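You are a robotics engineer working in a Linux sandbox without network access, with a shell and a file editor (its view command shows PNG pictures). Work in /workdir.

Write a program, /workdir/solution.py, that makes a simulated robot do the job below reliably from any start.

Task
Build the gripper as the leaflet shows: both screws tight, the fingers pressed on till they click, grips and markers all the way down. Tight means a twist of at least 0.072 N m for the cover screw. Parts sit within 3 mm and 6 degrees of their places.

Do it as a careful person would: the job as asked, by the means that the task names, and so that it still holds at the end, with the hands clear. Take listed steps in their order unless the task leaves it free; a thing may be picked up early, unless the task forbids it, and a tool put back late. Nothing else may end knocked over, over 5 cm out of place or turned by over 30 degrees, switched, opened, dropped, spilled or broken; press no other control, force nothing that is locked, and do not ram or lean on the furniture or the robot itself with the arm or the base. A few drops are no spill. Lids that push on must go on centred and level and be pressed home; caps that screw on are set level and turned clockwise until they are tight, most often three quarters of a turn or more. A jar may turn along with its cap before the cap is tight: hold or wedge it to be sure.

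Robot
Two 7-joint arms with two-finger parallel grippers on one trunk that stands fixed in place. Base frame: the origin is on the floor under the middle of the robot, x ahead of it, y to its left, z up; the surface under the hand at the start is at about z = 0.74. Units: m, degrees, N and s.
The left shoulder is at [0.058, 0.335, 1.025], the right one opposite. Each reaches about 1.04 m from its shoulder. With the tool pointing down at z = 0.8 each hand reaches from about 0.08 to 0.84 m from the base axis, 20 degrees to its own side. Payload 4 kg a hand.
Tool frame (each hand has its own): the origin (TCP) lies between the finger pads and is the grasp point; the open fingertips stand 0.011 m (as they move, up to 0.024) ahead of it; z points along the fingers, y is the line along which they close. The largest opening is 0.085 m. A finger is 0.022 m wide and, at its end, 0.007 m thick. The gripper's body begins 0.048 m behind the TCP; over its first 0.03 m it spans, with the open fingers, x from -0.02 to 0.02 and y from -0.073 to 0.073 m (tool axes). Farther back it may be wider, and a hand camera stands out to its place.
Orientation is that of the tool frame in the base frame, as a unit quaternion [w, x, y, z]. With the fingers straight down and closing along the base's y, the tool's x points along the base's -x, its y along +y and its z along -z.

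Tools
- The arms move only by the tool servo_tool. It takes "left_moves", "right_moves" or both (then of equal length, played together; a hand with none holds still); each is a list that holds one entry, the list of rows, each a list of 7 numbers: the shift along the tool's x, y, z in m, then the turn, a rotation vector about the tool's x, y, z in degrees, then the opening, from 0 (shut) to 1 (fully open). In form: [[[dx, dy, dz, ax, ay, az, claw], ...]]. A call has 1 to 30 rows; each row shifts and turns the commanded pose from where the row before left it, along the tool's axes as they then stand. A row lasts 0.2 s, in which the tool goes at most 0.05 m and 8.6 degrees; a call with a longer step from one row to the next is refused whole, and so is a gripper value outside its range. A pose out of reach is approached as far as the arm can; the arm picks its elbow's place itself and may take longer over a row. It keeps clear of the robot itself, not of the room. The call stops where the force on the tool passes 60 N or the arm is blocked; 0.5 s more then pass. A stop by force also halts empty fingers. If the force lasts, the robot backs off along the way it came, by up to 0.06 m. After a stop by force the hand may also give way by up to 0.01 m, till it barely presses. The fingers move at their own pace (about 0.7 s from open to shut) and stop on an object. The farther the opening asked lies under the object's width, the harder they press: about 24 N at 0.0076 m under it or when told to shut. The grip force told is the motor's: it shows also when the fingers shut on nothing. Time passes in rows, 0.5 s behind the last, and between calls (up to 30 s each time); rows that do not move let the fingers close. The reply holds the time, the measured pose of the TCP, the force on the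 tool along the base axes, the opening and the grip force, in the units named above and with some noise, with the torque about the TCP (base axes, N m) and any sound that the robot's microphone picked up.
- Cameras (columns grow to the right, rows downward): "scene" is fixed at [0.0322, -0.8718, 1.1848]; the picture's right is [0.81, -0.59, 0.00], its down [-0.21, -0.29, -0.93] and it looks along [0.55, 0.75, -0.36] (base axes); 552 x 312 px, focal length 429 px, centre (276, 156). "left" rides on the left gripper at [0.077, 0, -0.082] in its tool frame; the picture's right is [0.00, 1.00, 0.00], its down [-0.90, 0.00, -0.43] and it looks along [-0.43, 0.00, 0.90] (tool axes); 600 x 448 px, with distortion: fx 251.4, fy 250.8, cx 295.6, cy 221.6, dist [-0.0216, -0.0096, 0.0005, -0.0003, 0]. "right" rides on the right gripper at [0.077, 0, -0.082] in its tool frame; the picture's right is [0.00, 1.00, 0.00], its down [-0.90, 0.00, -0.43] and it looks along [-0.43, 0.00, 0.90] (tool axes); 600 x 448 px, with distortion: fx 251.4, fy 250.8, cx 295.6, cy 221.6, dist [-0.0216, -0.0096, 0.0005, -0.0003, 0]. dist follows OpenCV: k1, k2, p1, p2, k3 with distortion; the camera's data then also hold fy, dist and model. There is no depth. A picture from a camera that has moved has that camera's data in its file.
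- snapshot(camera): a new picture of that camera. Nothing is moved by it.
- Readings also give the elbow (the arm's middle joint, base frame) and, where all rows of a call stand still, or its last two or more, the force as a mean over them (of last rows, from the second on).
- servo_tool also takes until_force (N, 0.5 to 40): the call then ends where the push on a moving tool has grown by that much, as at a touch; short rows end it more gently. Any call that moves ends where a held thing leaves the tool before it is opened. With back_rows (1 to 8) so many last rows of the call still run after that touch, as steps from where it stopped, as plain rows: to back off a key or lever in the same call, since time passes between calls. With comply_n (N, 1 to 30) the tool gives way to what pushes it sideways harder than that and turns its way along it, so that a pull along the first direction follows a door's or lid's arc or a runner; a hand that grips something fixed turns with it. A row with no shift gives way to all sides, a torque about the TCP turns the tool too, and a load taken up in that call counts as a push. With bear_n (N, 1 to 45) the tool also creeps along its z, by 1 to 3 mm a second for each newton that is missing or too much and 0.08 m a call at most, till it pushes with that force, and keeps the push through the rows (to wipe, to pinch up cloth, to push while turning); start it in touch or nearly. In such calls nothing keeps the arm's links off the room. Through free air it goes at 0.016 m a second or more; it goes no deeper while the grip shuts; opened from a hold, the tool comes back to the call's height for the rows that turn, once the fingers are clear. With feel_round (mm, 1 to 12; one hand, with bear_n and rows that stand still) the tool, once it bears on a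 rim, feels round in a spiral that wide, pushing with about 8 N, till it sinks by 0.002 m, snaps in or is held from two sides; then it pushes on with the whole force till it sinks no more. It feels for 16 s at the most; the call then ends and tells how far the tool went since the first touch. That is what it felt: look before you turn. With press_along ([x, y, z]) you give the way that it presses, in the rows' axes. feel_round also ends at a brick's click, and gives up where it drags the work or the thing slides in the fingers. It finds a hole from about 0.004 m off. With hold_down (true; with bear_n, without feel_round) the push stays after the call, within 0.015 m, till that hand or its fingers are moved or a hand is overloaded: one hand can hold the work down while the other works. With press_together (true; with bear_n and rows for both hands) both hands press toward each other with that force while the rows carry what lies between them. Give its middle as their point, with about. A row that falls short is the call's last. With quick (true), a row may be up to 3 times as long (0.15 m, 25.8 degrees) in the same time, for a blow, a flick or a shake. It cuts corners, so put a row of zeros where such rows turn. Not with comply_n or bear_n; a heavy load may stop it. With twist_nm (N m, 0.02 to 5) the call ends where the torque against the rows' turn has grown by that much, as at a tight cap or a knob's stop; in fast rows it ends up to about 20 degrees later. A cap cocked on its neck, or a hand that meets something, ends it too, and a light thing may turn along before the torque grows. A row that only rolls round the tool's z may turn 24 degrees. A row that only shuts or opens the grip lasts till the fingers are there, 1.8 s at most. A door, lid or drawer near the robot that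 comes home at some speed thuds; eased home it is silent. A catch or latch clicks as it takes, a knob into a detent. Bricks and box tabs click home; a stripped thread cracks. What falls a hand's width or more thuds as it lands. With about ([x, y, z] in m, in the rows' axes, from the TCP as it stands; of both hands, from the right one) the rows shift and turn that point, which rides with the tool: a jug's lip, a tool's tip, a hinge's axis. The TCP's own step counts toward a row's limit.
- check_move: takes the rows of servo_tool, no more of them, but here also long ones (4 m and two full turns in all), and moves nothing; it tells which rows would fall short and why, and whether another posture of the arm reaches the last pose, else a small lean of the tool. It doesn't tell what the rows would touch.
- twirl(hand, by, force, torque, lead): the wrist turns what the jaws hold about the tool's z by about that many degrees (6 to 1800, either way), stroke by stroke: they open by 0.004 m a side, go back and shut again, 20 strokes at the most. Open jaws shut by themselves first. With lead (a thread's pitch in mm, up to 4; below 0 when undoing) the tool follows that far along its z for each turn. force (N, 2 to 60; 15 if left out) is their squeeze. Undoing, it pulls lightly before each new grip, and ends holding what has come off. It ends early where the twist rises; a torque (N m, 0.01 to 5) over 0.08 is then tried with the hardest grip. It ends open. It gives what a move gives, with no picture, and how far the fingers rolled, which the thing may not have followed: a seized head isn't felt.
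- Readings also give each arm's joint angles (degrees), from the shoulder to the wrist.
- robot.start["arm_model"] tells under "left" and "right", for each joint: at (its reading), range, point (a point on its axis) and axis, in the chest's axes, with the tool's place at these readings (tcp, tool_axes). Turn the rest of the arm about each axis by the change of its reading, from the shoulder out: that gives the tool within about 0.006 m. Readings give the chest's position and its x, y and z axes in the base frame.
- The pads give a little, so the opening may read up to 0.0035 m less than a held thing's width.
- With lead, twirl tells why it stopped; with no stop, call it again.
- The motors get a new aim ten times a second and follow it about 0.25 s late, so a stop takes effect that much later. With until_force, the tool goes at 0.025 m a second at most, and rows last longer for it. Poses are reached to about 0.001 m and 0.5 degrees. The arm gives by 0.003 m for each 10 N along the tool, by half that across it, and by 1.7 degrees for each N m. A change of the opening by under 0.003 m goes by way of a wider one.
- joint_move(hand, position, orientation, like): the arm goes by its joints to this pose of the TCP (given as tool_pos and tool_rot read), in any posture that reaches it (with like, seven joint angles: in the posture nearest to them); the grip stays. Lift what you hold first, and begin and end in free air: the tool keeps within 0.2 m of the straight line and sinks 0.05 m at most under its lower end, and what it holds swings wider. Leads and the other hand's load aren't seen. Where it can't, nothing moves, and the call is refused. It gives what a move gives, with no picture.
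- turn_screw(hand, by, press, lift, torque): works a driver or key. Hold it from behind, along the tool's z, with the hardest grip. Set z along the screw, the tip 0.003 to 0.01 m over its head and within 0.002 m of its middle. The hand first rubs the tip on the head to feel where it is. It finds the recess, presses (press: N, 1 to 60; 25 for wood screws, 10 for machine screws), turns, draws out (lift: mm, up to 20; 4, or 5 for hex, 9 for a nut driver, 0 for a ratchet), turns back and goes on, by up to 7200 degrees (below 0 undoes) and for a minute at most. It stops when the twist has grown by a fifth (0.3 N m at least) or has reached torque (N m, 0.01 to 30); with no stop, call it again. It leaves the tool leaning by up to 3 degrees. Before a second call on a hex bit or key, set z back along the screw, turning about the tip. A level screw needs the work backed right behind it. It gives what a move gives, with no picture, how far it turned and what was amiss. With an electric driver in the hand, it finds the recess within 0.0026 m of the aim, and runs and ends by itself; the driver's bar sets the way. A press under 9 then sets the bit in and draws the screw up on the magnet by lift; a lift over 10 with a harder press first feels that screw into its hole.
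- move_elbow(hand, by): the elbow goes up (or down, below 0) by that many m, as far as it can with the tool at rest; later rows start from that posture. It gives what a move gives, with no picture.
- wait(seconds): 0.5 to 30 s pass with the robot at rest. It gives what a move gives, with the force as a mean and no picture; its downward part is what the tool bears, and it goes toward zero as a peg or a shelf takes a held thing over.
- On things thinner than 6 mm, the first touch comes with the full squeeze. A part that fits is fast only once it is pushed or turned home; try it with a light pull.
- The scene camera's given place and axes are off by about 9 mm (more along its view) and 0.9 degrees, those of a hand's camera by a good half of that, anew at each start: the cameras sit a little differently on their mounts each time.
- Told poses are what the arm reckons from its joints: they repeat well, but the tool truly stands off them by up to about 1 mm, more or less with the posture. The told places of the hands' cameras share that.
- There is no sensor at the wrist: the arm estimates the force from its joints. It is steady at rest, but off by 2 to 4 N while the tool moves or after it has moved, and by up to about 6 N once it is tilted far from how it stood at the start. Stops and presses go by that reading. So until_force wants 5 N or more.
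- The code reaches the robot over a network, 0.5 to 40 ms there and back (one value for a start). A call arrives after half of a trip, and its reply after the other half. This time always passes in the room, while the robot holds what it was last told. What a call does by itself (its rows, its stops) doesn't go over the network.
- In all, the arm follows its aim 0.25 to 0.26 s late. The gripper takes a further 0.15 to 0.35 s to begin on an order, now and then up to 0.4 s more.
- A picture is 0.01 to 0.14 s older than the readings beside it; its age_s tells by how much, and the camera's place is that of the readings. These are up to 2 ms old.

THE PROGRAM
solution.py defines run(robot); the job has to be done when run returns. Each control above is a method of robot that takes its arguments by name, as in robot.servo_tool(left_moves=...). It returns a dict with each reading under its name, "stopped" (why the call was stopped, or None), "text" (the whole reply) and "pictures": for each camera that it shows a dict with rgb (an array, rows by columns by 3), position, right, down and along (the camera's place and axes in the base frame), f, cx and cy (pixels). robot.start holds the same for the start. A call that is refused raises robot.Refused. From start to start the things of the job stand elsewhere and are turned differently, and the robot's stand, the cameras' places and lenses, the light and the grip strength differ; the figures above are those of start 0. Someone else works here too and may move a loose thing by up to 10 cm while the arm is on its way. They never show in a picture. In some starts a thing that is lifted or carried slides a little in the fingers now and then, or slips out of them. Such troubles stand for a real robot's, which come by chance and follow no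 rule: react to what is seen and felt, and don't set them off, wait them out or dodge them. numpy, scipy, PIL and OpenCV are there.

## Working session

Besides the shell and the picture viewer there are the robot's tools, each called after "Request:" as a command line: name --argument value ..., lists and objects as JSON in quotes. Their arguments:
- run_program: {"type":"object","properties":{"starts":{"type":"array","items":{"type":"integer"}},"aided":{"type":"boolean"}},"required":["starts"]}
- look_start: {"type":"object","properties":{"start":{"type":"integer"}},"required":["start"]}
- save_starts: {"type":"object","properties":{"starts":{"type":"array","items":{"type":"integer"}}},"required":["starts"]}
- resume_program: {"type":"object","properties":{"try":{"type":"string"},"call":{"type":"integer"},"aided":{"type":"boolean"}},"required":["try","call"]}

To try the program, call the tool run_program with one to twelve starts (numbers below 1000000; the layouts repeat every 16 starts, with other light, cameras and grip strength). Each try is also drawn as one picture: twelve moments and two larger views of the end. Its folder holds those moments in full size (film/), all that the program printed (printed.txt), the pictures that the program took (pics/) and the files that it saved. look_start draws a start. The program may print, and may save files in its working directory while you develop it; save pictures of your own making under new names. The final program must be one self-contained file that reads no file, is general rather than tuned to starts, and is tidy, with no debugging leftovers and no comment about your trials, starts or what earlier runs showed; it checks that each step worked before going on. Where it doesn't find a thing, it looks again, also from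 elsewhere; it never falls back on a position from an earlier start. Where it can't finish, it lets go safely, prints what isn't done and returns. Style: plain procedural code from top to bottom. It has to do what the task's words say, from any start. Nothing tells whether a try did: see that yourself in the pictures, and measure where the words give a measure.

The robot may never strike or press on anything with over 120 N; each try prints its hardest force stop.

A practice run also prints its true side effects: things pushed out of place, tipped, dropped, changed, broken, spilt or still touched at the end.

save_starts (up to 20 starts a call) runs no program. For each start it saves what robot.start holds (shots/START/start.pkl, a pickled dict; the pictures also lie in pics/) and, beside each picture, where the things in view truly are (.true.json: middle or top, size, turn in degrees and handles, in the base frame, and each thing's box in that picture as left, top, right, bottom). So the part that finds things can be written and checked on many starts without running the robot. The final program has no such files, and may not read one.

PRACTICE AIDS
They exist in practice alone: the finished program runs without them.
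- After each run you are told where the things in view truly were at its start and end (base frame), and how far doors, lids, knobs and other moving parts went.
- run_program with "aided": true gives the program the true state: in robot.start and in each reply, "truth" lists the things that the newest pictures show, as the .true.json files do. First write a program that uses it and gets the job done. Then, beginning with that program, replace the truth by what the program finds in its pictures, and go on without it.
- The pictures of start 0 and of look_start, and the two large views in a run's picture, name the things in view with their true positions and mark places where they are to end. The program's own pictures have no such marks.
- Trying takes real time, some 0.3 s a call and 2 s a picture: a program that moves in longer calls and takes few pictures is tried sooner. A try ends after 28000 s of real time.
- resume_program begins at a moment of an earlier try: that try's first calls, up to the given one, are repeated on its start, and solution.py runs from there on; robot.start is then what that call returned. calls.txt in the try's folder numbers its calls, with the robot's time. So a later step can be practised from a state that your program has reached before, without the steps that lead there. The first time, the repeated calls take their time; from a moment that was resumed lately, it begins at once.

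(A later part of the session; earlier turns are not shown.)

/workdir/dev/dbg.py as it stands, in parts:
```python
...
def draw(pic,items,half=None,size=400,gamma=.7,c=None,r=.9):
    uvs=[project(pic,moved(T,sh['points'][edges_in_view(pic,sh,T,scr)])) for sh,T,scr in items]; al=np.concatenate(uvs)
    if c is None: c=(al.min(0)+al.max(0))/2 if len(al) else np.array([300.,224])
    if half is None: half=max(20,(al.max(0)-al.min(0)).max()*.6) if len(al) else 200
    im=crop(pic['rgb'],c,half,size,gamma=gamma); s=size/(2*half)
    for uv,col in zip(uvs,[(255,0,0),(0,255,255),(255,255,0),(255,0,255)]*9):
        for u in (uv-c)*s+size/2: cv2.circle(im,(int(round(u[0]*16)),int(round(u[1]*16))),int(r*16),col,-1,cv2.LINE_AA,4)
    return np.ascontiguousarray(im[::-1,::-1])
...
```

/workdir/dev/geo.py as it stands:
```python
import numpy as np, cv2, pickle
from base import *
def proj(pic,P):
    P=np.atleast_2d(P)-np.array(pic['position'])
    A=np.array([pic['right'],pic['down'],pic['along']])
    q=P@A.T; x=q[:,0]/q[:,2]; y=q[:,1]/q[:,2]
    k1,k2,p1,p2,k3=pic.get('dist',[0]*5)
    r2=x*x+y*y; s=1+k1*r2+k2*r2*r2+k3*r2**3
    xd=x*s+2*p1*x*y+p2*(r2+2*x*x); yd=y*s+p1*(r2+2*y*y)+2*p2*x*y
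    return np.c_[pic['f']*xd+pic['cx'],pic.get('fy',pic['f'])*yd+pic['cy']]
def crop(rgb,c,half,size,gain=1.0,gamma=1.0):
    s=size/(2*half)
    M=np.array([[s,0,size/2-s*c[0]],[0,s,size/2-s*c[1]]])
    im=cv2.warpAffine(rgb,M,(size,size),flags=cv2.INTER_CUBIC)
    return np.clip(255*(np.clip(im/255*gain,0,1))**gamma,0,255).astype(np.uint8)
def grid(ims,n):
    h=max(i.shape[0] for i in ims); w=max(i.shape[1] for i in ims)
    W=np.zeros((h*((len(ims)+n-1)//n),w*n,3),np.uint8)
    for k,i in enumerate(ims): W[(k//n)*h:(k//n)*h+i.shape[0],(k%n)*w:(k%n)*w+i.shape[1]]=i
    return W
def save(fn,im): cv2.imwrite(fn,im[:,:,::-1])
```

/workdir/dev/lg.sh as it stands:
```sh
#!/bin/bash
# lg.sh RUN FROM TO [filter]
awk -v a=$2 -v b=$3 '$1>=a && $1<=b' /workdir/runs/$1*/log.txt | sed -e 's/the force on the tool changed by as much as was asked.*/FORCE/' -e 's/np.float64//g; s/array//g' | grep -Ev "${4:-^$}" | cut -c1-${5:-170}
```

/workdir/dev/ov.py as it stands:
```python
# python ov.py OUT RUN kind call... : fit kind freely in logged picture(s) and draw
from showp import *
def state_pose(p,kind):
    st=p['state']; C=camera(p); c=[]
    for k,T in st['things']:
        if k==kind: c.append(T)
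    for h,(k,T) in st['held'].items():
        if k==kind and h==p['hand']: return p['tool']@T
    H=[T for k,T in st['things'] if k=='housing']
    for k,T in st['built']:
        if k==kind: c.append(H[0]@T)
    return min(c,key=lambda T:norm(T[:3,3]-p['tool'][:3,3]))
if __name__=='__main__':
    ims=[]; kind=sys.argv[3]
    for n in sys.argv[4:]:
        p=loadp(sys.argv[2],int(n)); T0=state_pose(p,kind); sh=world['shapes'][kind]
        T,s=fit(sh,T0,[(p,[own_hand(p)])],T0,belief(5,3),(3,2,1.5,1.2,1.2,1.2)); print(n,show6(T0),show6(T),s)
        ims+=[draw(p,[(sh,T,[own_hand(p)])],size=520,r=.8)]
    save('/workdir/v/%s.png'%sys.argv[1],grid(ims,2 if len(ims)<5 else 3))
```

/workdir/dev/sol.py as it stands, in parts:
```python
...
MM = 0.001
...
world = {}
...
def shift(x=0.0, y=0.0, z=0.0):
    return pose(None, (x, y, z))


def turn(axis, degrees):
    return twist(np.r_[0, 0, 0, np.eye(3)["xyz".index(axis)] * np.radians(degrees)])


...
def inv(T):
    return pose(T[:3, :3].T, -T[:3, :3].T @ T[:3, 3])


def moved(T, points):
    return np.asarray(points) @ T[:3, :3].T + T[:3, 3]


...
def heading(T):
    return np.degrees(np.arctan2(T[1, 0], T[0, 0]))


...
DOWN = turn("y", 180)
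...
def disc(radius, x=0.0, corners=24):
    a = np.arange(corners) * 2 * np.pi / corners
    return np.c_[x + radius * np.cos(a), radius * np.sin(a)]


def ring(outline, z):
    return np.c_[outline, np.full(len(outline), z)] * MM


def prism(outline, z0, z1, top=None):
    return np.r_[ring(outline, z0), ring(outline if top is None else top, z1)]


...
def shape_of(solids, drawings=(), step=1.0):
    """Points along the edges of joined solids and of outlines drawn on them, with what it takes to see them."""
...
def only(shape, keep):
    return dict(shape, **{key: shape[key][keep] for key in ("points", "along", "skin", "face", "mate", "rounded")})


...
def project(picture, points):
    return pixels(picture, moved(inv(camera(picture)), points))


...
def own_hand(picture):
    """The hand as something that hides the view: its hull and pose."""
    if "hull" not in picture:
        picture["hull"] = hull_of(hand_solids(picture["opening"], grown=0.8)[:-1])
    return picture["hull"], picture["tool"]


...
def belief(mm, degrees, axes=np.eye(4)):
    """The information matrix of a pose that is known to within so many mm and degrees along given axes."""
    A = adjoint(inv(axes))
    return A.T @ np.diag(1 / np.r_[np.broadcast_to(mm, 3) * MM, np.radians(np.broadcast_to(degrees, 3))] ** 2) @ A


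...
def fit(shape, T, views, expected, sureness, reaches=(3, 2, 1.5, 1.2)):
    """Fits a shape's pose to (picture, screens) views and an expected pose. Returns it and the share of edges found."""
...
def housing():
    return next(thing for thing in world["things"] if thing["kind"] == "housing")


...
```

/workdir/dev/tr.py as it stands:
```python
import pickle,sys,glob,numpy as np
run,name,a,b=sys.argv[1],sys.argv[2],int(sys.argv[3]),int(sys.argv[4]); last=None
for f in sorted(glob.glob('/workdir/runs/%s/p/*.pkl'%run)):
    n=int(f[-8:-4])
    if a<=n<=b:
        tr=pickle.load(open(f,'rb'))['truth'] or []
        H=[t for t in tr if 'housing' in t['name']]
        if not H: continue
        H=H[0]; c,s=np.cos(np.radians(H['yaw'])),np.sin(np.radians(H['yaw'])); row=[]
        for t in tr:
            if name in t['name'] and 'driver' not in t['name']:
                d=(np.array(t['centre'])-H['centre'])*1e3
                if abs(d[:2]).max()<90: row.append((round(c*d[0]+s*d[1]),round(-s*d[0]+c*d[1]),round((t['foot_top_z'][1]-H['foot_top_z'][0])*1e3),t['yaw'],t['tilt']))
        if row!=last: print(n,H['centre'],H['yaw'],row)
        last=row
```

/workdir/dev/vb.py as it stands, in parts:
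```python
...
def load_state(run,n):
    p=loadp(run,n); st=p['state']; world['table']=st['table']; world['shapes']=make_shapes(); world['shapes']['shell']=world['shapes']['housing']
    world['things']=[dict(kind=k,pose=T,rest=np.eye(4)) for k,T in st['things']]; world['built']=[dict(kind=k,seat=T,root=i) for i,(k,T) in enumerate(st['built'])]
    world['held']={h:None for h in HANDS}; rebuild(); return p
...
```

View /workdir/v/s1.png

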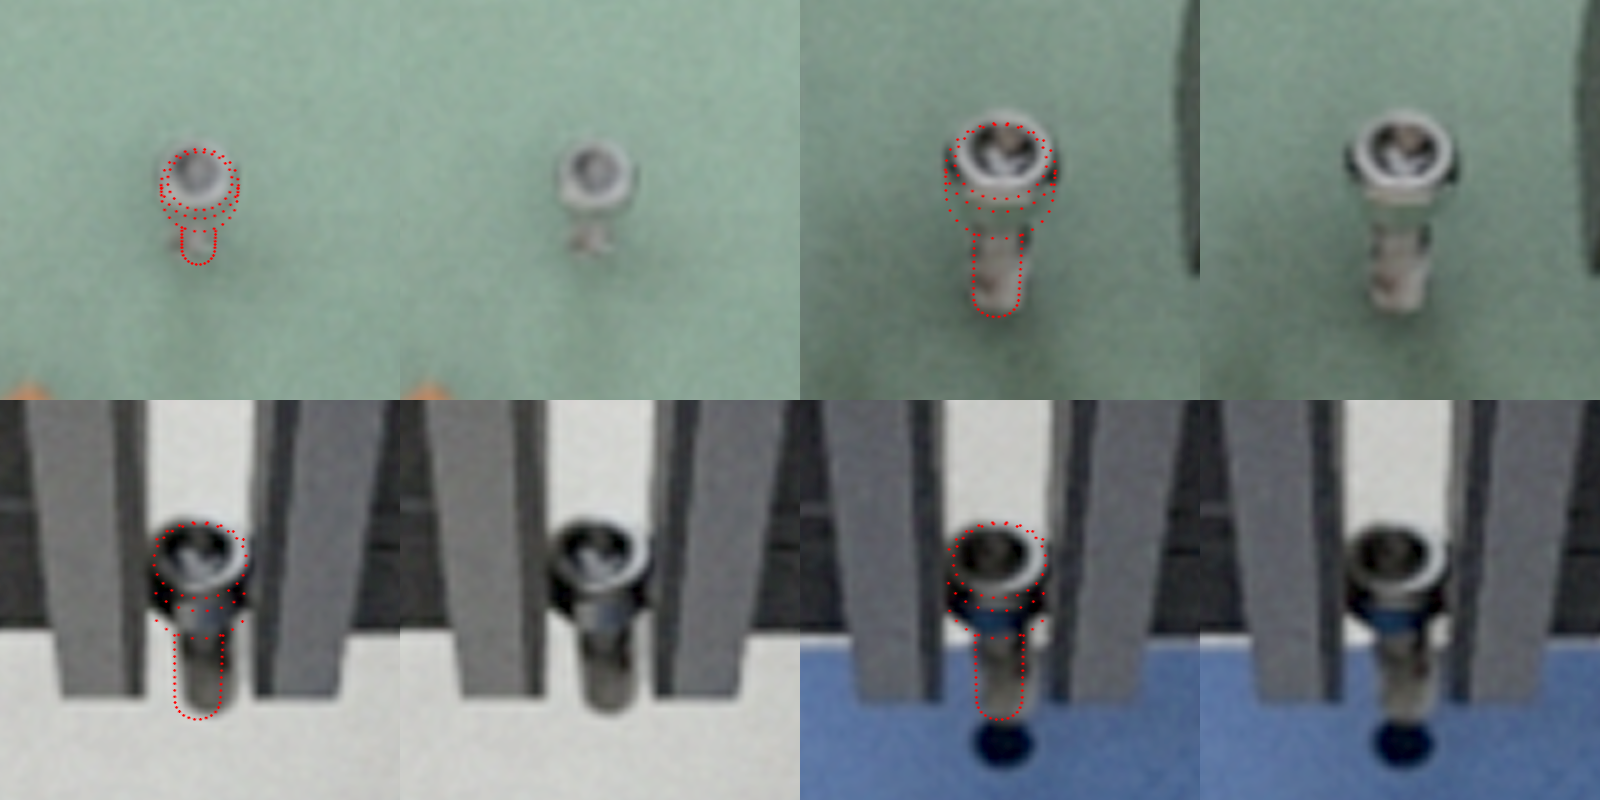

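```bash
cd /workdir/dev; grep -n "def draw" -A22 dbg.py; cat > s2.py <<'E'
from vb import *
ims=[]
for run,n,idx in (('041_start3',270,1),('041_start3',339,0),('041_start3',393,0),('041_start0',575,1),('041_start2',516,1),('041_start4',326,0)):
    p=load_state(run,n); part=[b for b in world['built'] if b['kind']=='screw'][idx]; T=housing()['pose']@part['seat']
    c=project(p,moved(T,[0,0,17*MM])); ims.append(draw(p,[(world['shapes']['screw'],shift(9,9,9),[])],half=18,c=c,size=400))
for run,n in (('041_start0',219),('041_start2',218),('041_start2',263),('041_start4',232),('041_start2',231),('041_start4',245)):
    p=load_state(run,n); T=state_pose(p,'screw')
    c=project(p,moved(T,[0,0,12*MM])); ims.append(draw(p,[(world['shapes']['screw'],shift(9,9,9),[])],half=22,c=c,size=400))
save('/workdir/v/s2.png',grid(ims,4))
E
python s2.py
```

```text
20:def draw(pic,items,half=None,size=400,gamma=.7,c=None,r=.9):
21-    uvs=[project(pic,moved(T,sh['points'][edges_in_view(pic,sh,T,scr)])) for sh,T,scr in items]; al=np.concatenate(uvs)
22-    if c is None: c=(al.min(0)+al.max(0))/2 if len(al) else np.array([300.,224])
23-    if half is None: half=max(20,(al.max(0)-al.min(0)).max()*.6) if len(al) else 200
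24-    im=crop(pic['rgb'],c,half,size,gamma=gamma); s=size/(2*half)
25-    for uv,col in zip(uvs,[(255,0,0),(0,255,255),(255,255,0),(255,0,255)]*9):
26-        for u in (uv-c)*s+size/2: cv2.circle(im,(int(round(u[0]*16)),int(round(u[1]*16))),int(r*16),col,-1,cv2.LINE_AA,4)
27-    return np.ascontiguousarray(im[::-1,::-1])
28-def show6(T): return np.r_[T[:3,3]*1e3,Rotation.from_matrix(T[:3,:3]).as_rotvec(degrees=True)]
```

View /workdir/v/s2.png

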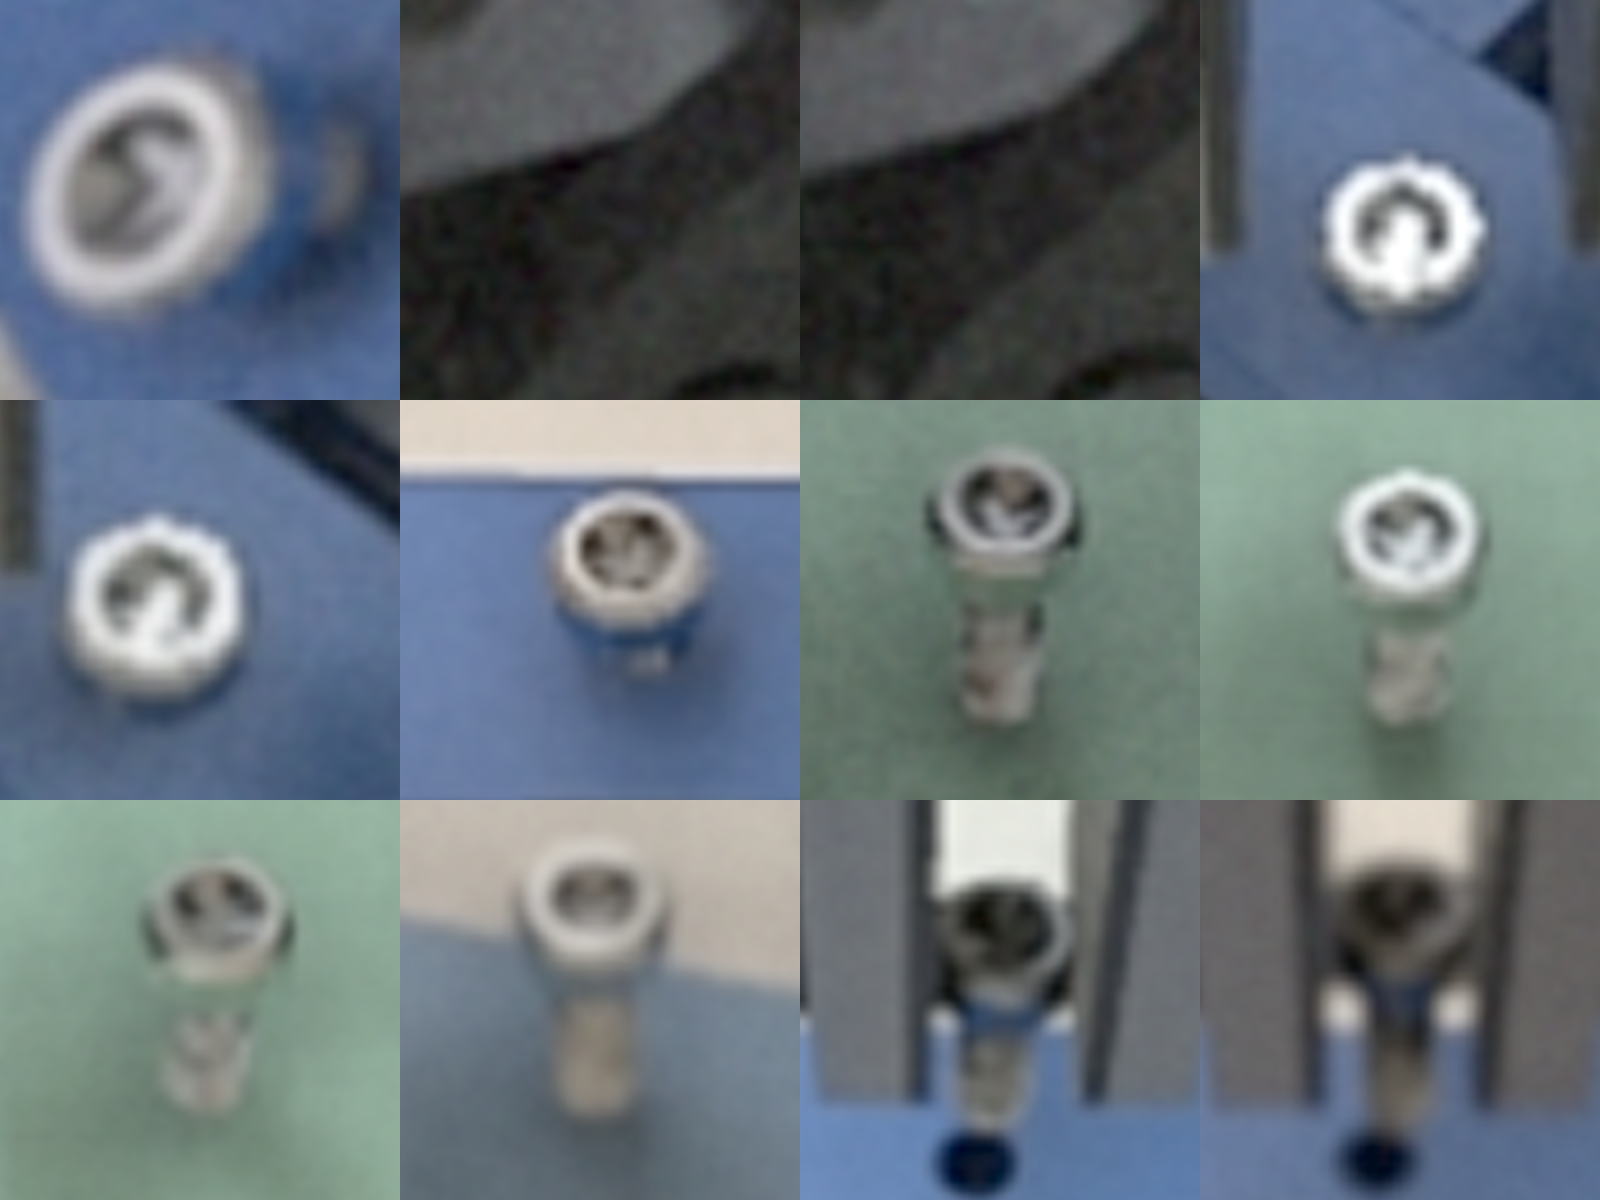

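```bash
cd /workdir/dev; cat > s3.py <<'E'
from vb import *
def screw(rs=2.1,ro=4.15,ri=2.7,top=20,z0=0.3):
    s=shape_of([prism(disc(rs),z0,15.7),prism(disc(ro),15.7,top)],[ring(disc(ri),top)],0.7)
    return only(s,np.abs(s['points'][:,2]-0.0155)>0.0035)
cases=[('041_start0',216,219,229,232),('041_start0',262,265,275,278),('041_start2',215,218,228,231),('041_start2',260,263,273,276),('041_start4',229,232,242,245)]
import re
L=open('/workdir/runs/041_start3/log.txt').read()
c=[int(x) for x in re.findall(r'(\d+) (?:confirm|between|hold) screw',L)]; print(c)
cases+=[('041_start3',*c[:4]),('041_start3',*c[4:8])]
ims=[]
for name,sh in (('old',None),('new',screw()),('r2',screw(2.0)),('ro4',screw(2.1,4.0,2.8)),('ro43',screw(2.2,4.3,2.7))):
    print(name)
    for run,a,b,h1,h2 in cases:
        pa=load_state(run,a); pb=load_state(run,b); T=state_pose(pb,'screw'); m=sh or world['shapes']['screw']
        views=[(p,[own_hand(p)]) for p in (pa,pb)]
        T0=shift(T[0,3],T[1,3],0.7395)@turn('z',heading(T))
        F,s=fit(m,T0,views,T0,belief([20,20,3],[0.5,0.5,0.5]),(3,2,1.5,1.2,1.2,1.2))
        row='%s %d  xyz %s sup %.2f'%(run,a,np.round((F[:3,3]-T0[:3,3]*[1,1,0])*1e3,2),s)
        for n in (h1,h2):
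            p=load_state(run,n); G=p['state']['held'][p['hand']][1]; E=p['tool']@shift(0,0,G[2,3]-0.0012)@DOWN
            F,s=fit(m,E,[(p,[own_hand(p)])],E,belief([1.5,0.3,0.1],[3,3,0.1],shift(z=0.018)),(3,2,1.5,1.2,1.2,1.2))
            M=inv(p['tool'])@F; row+=' | tip %s head %s s %.2f'%(np.round(M[:2,3]*1e3,1),np.round(moved(M,[0,0,0.02])[:2]*1e3,1),s)
            if name=='new' and len(ims)<12: ims.append(draw(p,[(m,F,[own_hand(p)])],half=24,size=400))
        print(row)
save('/workdir/v/s3.png',grid(ims,4))
E
python s3.py
```

```text
[195, 198, 205, 208, 225, 228, 234, 237]
old
041_start0 216  xyz [ -0.16   0.73 738.3 ] sup 0.62 | tip [ 0.1 -0.9] head [ 0.2 -0.1] s 0.69 | tip [ 0.6 -0.7] head [0.1 0. ] s 0.72
041_start0 262  xyz [ -0.64  -0.49 737.79] sup 0.66 | tip [0.  0.2] head [0.4 0. ] s 0.80 | tip [0.3 0.6] head [0.2 0. ] s 0.66
041_start2 215  xyz [  0.57  -0.4  740.39] sup 0.60 | tip [0.7 0.3] head [ 0.1 -0.1] s 0.53 | tip [0.  0.4] head [-0.2 -0.1] s 0.55
041_start2 260  xyz [  0.08   0.9  737.46] sup 0.52 | tip [0.1 0.7] head [-0.1 -0.1] s 0.71 | tip [0.8 0.5] head [ 0.  -0.1] s 0.67
041_start4 229  xyz [ -0.29   0.79 737.8 ] sup 0.55 | tip [-0.4 -0.2] head [ 0.2 -0.1] s 0.53 | tip [ 0.7 -0.1] head [ 0.2 -0. ] s 0.58
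041_start3 195  xyz [ -0.05  -0.12 739.58] sup 0.51 | tip [-2.5  0.1] head [-0.3  0. ] s 0.69 | tip [ 0.2 -0.1] head [-0.1  0. ] s 0.61
041_start3 225  xyz [  0.17   3.1  734.88] sup 0.64 | tip [ 0.1 -0.4] head [-0.1 -0.1] s 0.73 | tip [ 0.9 -0.4] head [ 0.1 -0. ] s 0.62
new
041_start0 216  xyz [  0.06   0.18 739.48] sup 0.76 | tip [-0.1 -1. ] head [-0.4  0.1] s 0.70 | tip [ 0.6 -0.9] head [-0.3  0.2] s 0.73
041_start0 262  xyz [  0.05  -0.32 738.09] sup 0.78 | tip [-0.2  0.3] head [ 0.  -0.1] s 0.64 | tip [0.3 0.3] head [ 0.1 -0.1] s 0.57
041_start2 215  xyz [  0.15   1.19 737.25] sup 0.82 | tip [0.7 0.3] head [ 0.7 -0.1] s 0.63 | tip [-0.1  0.5] head [ 0.6 -0.1] s 0.61
041_start2 260  xyz [  0.4    0.11 739.28] sup 0.64 | tip [-0.   0.6] head [-0.7 -0. ] s 0.77 | tip [0.7 0.5] head [-0.6 -0.1] s 0.84
041_start4 229  xyz [ -0.11   0.68 737.44] sup 0.57 | tip [-0.5 -0.2] head [-0.5  0.1] s 0.70 | tip [ 0.2 -0.2] head [-0.6  0. ] s 0.62
041_start3 195  xyz [ -0.08  -0.44 739.11] sup 0.50 | tip [-2.6  0.2] head [ 0.1 -0.1] s 0.75 | tip [ 0.1 -0.2] head [ 0.4 -0.1] s 0.60
041_start3 225  xyz [ -0.14  -0.54 740.8 ] sup 0.68 | tip [-0.1 -0.6] head [-0.4  0.2] s 0.73 | tip [ 0.7 -0.5] head [-0.4  0.1] s 0.82
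r2
041_start0 216  xyz [  0.01   0.1  739.54] sup 0.75 | tip [ 0. -1.] head [-0.3  0.1] s 0.69 | tip [ 0.8 -0.9] head [-0.3  0.2] s 0.75
041_start0 262  xyz [  0.11  -0.26 738.18] sup 0.78 | tip [-0.1  0.3] head [ 0.  -0.1] s 0.63 | tip [0.5 0.3] head [ 0.1 -0.1] s 0.55
041_start2 215  xyz [  0.2    1.13 737.33] sup 0.85 | tip [0.8 0.4] head [ 0.7 -0.1] s 0.63 | tip [0.  0.5] head [ 0.6 -0.1] s 0.60
041_start2 260  xyz [  0.37  -0.04 739.52] sup 0.63 | tip [0.1 0.6] head [-0.6  0. ] s 0.75 | tip [0.8 0.5] head [-0.6 -0.1] s 0.85
041_start4 229  xyz [ -0.1    0.59 737.64] sup 0.55 | tip [-0.4 -0.3] head [-0.3  0.1] s 0.64 | tip [ 0.4 -0.2] head [-0.5  0. ] s 0.63
041_start3 195  xyz [ -0.03  -0.41 739.12] sup 0.47 | tip [-2.5  0.2] head [ 0.1 -0.1] s 0.75 | tip [0.1 0.1] head [ 0.5 -0.1] s 0.62
041_start3 225  xyz [ -0.18  -0.69 740.99] sup 0.70 | tip [ 0.  -0.6] head [-0.3  0.3] s 0.72 | tip [ 0.8 -0.5] head [-0.4  0.1] s 0.81
ro4
041_start0 216  xyz [  0.1    0.01 739.92] sup 0.75 | tip [-0. -1.] head [-0.2  0.2] s 0.78 | tip [ 0.6 -0.9] head [-0.3  0.2] s 0.76
041_start0 262  xyz [  0.14  -0.22 738.57] sup 0.72 | tip [-0.2  0.3] head [ 0.1 -0.2] s 0.74 | tip [0.3 0.3] head [ 0.1 -0.1] s 0.66
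041_start2 215  xyz [  0.12   0.96 737.82] sup 0.64 | tip [0.7 0.3] head [ 0.8 -0.1] s 0.67 | tip [-0.1  0.5] head [ 0.8 -0.1] s 0.62
041_start2 260  xyz [  0.41  -0.05 739.77] sup 0.62 | tip [0.  0.6] head [-0.7  0. ] s 0.77 | tip [0.4 0.5] head [-0.6 -0. ] s 0.74
041_start4 229  xyz [ -0.09   0.47 738.35] sup 0.57 | tip [-0.5 -0.2] head [-0.3  0.1] s 0.73 | tip [ 0.2 -0.1] head [-0.5 -0. ] s 0.65
041_start3 195  xyz [  0.14   0.05 738.84] sup 0.42 | tip [-2.5  0.1] head [-0.9  0. ] s 0.71 | tip [-0.1 -0.2] head [0.  0.1] s 0.58
041_start3 225  xyz [ -0.07  -0.05 740.11] sup 0.67 | tip [-0.  -0.5] head [-0.4  0.2] s 0.79 | tip [ 0.6 -0.5] head [-0.5  0.1] s 0.84
ro43
041_start0 216  xyz [  0.05   0.17 739.45] sup 0.74 | tip [-0.2 -1. ] head [-0.5  0.2] s 0.70 | tip [ 0.5 -1. ] head [-0.4  0.2] s 0.73
041_start0 262  xyz [ -0.04  -0.39 737.86] sup 0.77 | tip [-0.4  0.3] head [-0.2 -0.1] s 0.68 | tip [0.3 0.3] head [ 0.  -0.1] s 0.60
041_start2 215  xyz [ -0.02   1.44 736.65] sup 0.76 | tip [0.6 0.3] head [ 0.5 -0.1] s 0.65 | tip [-0.2  0.4] head [ 0.3 -0.1] s 0.59
041_start2 260  xyz [  0.47   0.42 738.92] sup 0.71 | tip [-0.1  0.6] head [-0.7  0. ] s 0.71 | tip [0.6 0.4] head [-0.5 -0. ] s 0.81
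041_start4 229  xyz [ -0.16   0.86 737.44] sup 0.51 | tip [-0.5 -0.2] head [-0.6  0.1] s 0.70 | tip [-0.  -0.2] head [-0.7  0.1] s 0.66
041_start3 195  xyz [ -0.22  -0.21 738.89] sup 0.46 | tip [-2.7  0.3] head [ 0.3 -0.2] s 0.69 | tip [-0.1 -0.2] head [ 0.4 -0.1] s 0.55
041_start3 225  xyz [ -0.11  -0.38 740.57] sup 0.66 | tip [-0.2 -0.6] head [-0.4  0.3] s 0.72 | tip [ 0.7 -0.6] head [-0.3  0.2] s 0.86
```

View /workdir/v/s3.png

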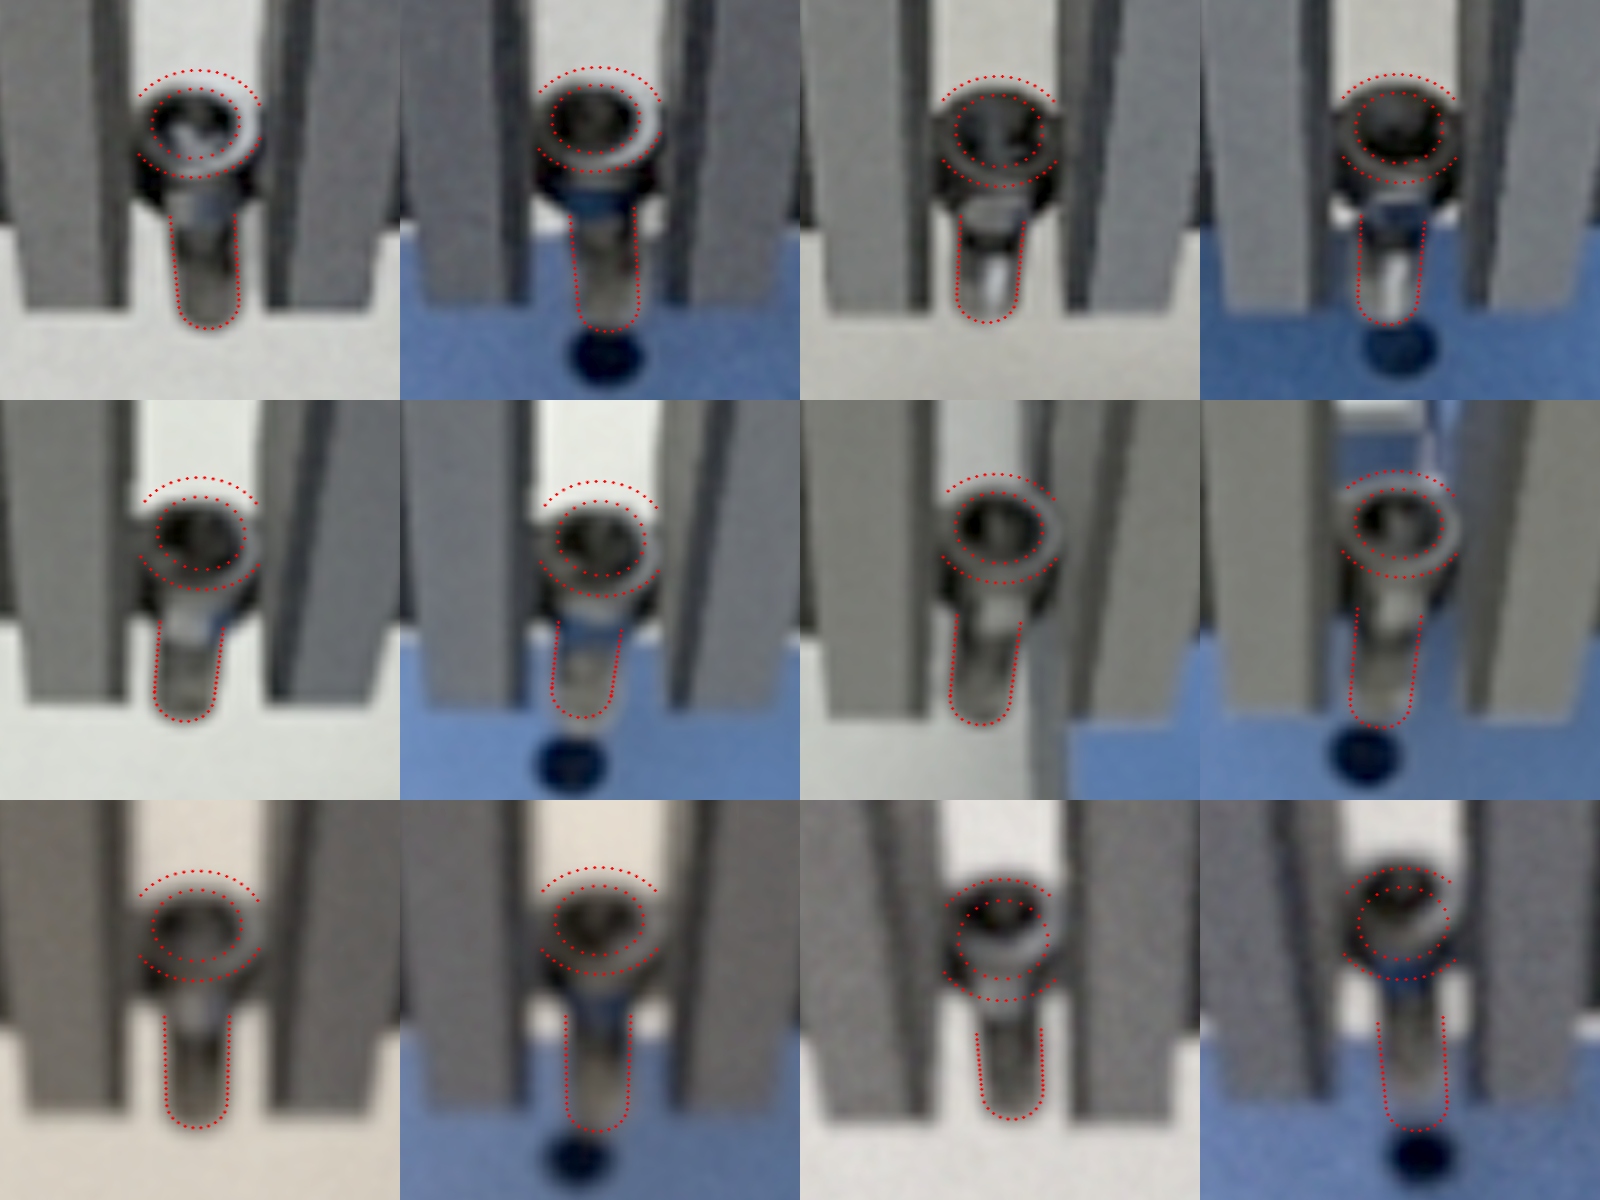

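```bash
cd /workdir; for s in 0 2 3 4; do echo == $s; grep -E "^[0-9]+ hold" runs/041_start$s/log.txt | awk '{ if ($7>0.9||$7<-0.9||$5<0.45||$11>1.5||$11<-1.5) print }' | cut -c1-120; done; dev/lg.sh 041_start4 108 135 'FORCE' 140; dev/lg.sh 041_start0 614 797 'FORCE|confirm hous|work|hold|width|plan|between' 140
```

```text
== 0
39 hold housing sup 0.76 d -1.29 0.05 1.44 -0.14 -1.60 -0.07 | at 50.71 0.05 60.75 179.84 -0.11 2.43
== 2
43 hold housing sup 0.55 d 2.17 -0.16 2.77 0.18 3.06 0.01 | at -49.75 -0.16 62.97 0.01 -177.05 -0.28
== 3
205 hold screw sup 0.41 d -0.15 0.02 -0.02 0.05 -0.21 0.01 | at -0.27 0.02 38.32 -127.23 127.20 -0.03
409 hold finger sup 0.56 d 2.05 -0.28 0.06 0.44 2.58 -1.03 | at 1.12 -0.28 38.48 -179.51 1.61 3.87
545 hold grip sup 0.69 d -1.35 0.05 -0.23 -0.03 -1.44 0.20 | at -1.62 0.05 30.75 -126.76 126.32 -1.69
548 hold grip sup 0.68 d 0.60 0.04 -0.08 -0.13 2.97 0.10 | at -1.01 0.09 30.67 126.80 -126.14 -1.45
588 hold grip sup 0.75 d -2.10 0.05 0.03 -0.06 -1.94 0.15 | at -1.62 0.05 31.09 -126.34 126.02 -2.52
== 4
242 hold screw sup 0.61 d -0.85 -0.13 0.00 0.20 -1.63 -0.00 | at -0.66 -0.13 38.54 -126.49 126.50 -1.28
300 hold screw sup 0.67 d 0.34 -0.06 0.00 0.07 1.58 -0.01 | at 0.35 -0.16 38.81 126.36 -126.38 -2.37
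311 hold screw sup 0.57 d 1.16 -0.18 -0.03 0.20 2.46 -0.01 | at 1.51 -0.34 38.78 125.18 -125.22 -5.25
108 work housing sup 0.85 d -0.08 -0.09 0.02 -0.08 0.03 0.14 | at 379.47 50.02 737.48 -0.09 -0.04 90.24
108 inspect pinion sup 0.85 d -0.15 -0.50 0.82 0.17 0.13 0.19 | at -0.74 0.47 42.95 0.24 -0.06 -102.38
108 ========= add rack t 157.5 cpu 75 MB 287
108 plan rack 0.7982 ('right', (0.0091, 0.0311), 0)
111 confirm rack sup 0.54 d 1.26 0.10 1.00 1.60 0.29 -0.67 | at 584.16 -21.79 740.48 1.77 1.44 87.46
114 between rack sup 0.29 d 0.11 -0.11 -0.26 -0.24 -0.66 -0.34 | at 584.27 -21.69 740.22 2.08 0.73 87.10
121 width 0.0 0.0091 29.0
122 TROUBLE the fingers did not close on the rack @ insist add fetch pick grasp shut_on
124 plan rack 0.3361 ('right', (0.0091, 0.0311), 0)
126 confirm rack sup 0.06 d -11.81 -11.20 -0.70 -1.69 0.99 3.98 | at 594.83 -34.03 738.99 0.00 0.16 91.09
126 TROUBLE the rack is not where it was @ insist add fetch pick grasp confirm
128 plan rack 0.9355 ('left', (0.0091, 0.0311), 0)
131 confirm rack sup 0.79 d -0.27 -0.09 1.00 1.20 -0.07 0.24 | at 662.88 54.75 739.97 -0.04 -0.11 -53.47
134 between rack sup 0.83 d -0.14 -0.26 0.20 -0.37 0.15 0.14 | at 662.59 54.70 740.17 -0.31 0.20 -53.33
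614 inspect finger sup 0.82 d -0.27 -0.18 -0.02 -0.15 0.48 -0.57 | at -34.49 0.04 61.67 -0.15 0.48 -0.86
614 ========= add finger t 1284.6 cpu 159 MB 317
615    > left hand out of reach, approached as far as the arm can: row 1
616    > right hand out of reach, approached as far as the arm can: row 1
619 confirm finger sup 0.82 d 0.79 0.56 0.66 -0.14 0.24 -0.53 | at 722.50 236.62 737.93 0.45 0.33 -105.34
630 parent rack sup 0.64 d 2.05 -0.10 0.00 -0.14 -0.06 -0.40 | at 34.04 0.53 42.30 0.10 -0.22 179.94
633 parent rack sup 0.65 d -0.36 -0.12 0.00 0.01 0.16 -0.46 | at 34.40 0.65 42.30 -0.15 -0.20 179.48
639 entry 0.17 0.28 16.03 0.20 0.08 0.00 F [0.2, -0.9, 0.2]
640    > heard: snap
640 down 0.48 0.22 0.43 0.12 0.16 0.00 F [-0.6, 0.3, 5.9]
641 pressed 0.74 0.77 -0.48 0.21 -0.24 0.00 F [-0.6, -1.8, 1.7]
647 inspect finger sup 0.77 d 0.76 0.10 0.37 0.14 0.33 0.38 | at 33.58 0.48 62.07 -0.52 0.23 179.87
647 ========= add grip t 1330.0 cpu 164 MB 334
648    > left hand out of reach, approached as far as the arm can: row 1
650 confirm grip sup 0.90 d -0.13 -0.18 1.17 0.66 -2.28 -0.85 | at 390.11 105.85 738.92 0.06 -0.08 136.42
662 parent finger sup 0.76 d -0.32 0.11 -0.00 -0.10 -0.00 -0.10 | at -34.81 0.16 61.69 -0.10 -0.00 -0.96
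665 parent finger sup 0.73 d -0.10 0.12 0.02 0.05 -0.02 -0.00 | at -34.91 0.27 61.71 -0.04 -0.03 -0.96
671 entry -0.12 -0.24 19.72 -0.38 -0.03 0.00 F [-0.3, -0.4, -1.5]
672 down -0.30 -0.86 17.32 -0.22 -0.03 0.00 F [-0.9, -1.1, 0.7]
673 pressed -0.39 -1.14 16.92 -0.38 -0.03 0.00 F [1.2, -0.6, 2.5]
676 parent finger sup 0.75 d -0.31 -0.07 0.01 -0.10 0.13 0.01 | at -35.22 0.21 61.72 -0.14 0.11 -0.95
679 parent finger sup 0.77 d -0.03 0.05 0.03 0.02 0.02 0.06 | at -35.25 0.26 61.75 -0.12 0.13 -0.89
685 entry 0.26 0.11 20.02 -0.12 -0.17 -0.23 F [-1.3, -0.6, 0.3]
686 down 0.19 -0.89 16.72 -0.12 -0.17 -0.23 F [-1.2, -0.7, 1.5]
687    > the left tool went since the first touch: [-0.0011, 0.0, -0.0159]
687    > stopped in row 2 (left hand): it sank and bears again, or is held from two sides; the commanded pose is now the measured one
687 felt -0.03 0.01 0.32 0.04 0.15 -0.07 F [-0.2, -0.2, 1.4]
688 pressed -0.62 -0.31 0.22 0.04 0.15 -0.07 F [-0.8, 0.9, 1.7]
694 inspect grip sup 0.77 d -1.25 -0.05 -1.15 -0.14 -0.07 -0.04 | at -34.15 0.32 96.59 -0.14 -0.07 -0.92
694 ========= add grip t 1392.4 cpu 174 MB 342
696    > left hand out of reach, approached as far as the arm can: row 1
698 confirm grip sup 0.81 d 0.08 -0.85 1.41 1.00 -0.14 -0.66 | at 626.04 -110.62 739.85 0.23 -0.39 94.91
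707 parent finger sup 0.78 d 0.03 -0.01 -0.01 0.09 -0.02 -0.36 | at 33.56 0.49 61.69 0.02 0.14 179.50
710 parent finger sup 0.81 d -0.04 -0.08 0.01 0.01 -0.02 -0.12 | at 33.59 0.57 61.70 0.06 0.16 179.39
715 entry -0.22 0.13 19.95 0.08 0.08 -0.28 F [3.1, -1.9, -0.7]
716 down 0.30 0.06 -0.14 0.08 0.08 -0.28 F [3.2, 0.4, 0.3]
717 pressed 0.52 -0.53 -0.24 0.08 0.08 -0.28 F [2.0, -0.9, -0.4]
723 inspect grip sup 0.92 d 0.14 -0.04 -0.40 0.45 -0.13 0.15 | at 31.54 0.65 97.30 0.45 -0.13 -0.46
723 ========= add marker t 1437.3 cpu 181 MB 349
725 confirm marker sup 0.95 d 0.28 -0.74 -0.30 -1.89 -0.80 -95.02 | at 420.77 -133.37 738.43 -0.04 0.43 -38.56
725 TROUBLE the marker needs another grasp @ insist add fetch pick grasp
729 confirm marker sup 0.92 d -0.37 -0.04 0.44 0.65 2.09 -89.31 | at 682.84 -192.21 740.23 -0.53 0.36 -15.74
729 TROUBLE the marker needs another grasp @ insist add fetch pick grasp
734 confirm marker sup 0.98 d 0.00 0.78 -0.35 0.56 -0.52 -0.16 | at 683.05 -191.46 739.87 -0.04 -0.24 -15.90
748 parent finger sup 0.76 d -0.85 -0.23 0.05 -0.18 0.67 -0.09 | at -36.10 0.05 61.80 -0.30 0.80 -0.98
751 parent finger sup 0.77 d -0.56 0.08 0.07 -0.01 0.50 0.34 | at -36.66 0.14 61.87 -0.30 1.29 -0.64
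757 entry 0.32 0.48 10.48 0.05 0.06 0.05 F [1.2, -0.3, -2.3]
758 down -0.22 0.02 -0.71 -0.03 -0.03 0.05 F [0.7, -0.4, 4.2]
759 pressed -0.26 0.07 -0.72 0.05 0.06 0.05 F [0.2, 0.4, 0.4]
765 inspect marker sup 0.93 d 0.02 -0.35 -0.22 -0.38 -0.21 -0.23 | at -57.23 0.14 75.72 -0.38 -0.21 -0.87
765 ========= add marker t 1501.6 cpu 190 MB 356
767    > right hand out of reach, approached as far as the arm can: row 1
769 confirm marker sup 0.95 d -0.44 -0.30 0.10 0.35 -1.01 -0.58 | at 420.24 -133.33 738.53 -0.04 -0.66 -39.14
778 parent finger sup 0.73 d 0.03 0.50 0.01 0.05 0.35 0.11 | at 33.56 0.07 61.72 -0.48 0.23 179.49
781 parent finger sup 0.75 d -0.08 -0.10 0.03 -0.06 0.23 -0.06 | at 33.64 0.17 61.74 -0.84 0.15 179.43
787 entry -0.31 0.10 10.56 0.05 -0.12 -0.11 F [0.6, 0.1, -0.5]
788 down 0.30 -0.49 7.96 0.05 -0.12 -0.11 F [-0.1, -0.2, 0.6]
789 pressed 0.69 -0.57 0.86 0.05 -0.12 -0.11 F [-0.8, -0.6, 1.5]
795 inspect marker sup 0.96 d -0.79 -0.08 0.76 -0.20 -0.30 0.25 | at 53.74 -0.07 76.30 -0.20 -0.30 -0.32
797    > right hand out of reach, approached as far as the arm can: row 1
797 END t 1552.1 cpu 197
```

```bash
cd /workdir/dev; python vb.py s4 041_start4 rack 110 111 114 126 ; python tr.py 041_start4 rack 100 130; python - <<'E'
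import pickle
for n in (5,111,114,126):
    p=pickle.load(open('../runs/041_start4/p/%04d.pkl'%n,'rb'))
    print(n,[(t['centre'],t['yaw']) for t in p['truth'] if 'rack' in t['name']])
E
```

```text
106 [0.38, 0.05, 0.764] 90.0 []Traceback (most recent call last):
  File "<stdin>", line 3, in <module>
FileNotFoundError: [Errno 2] No such file or directory: '../runs/041_start4/p/0005.pkl'
```

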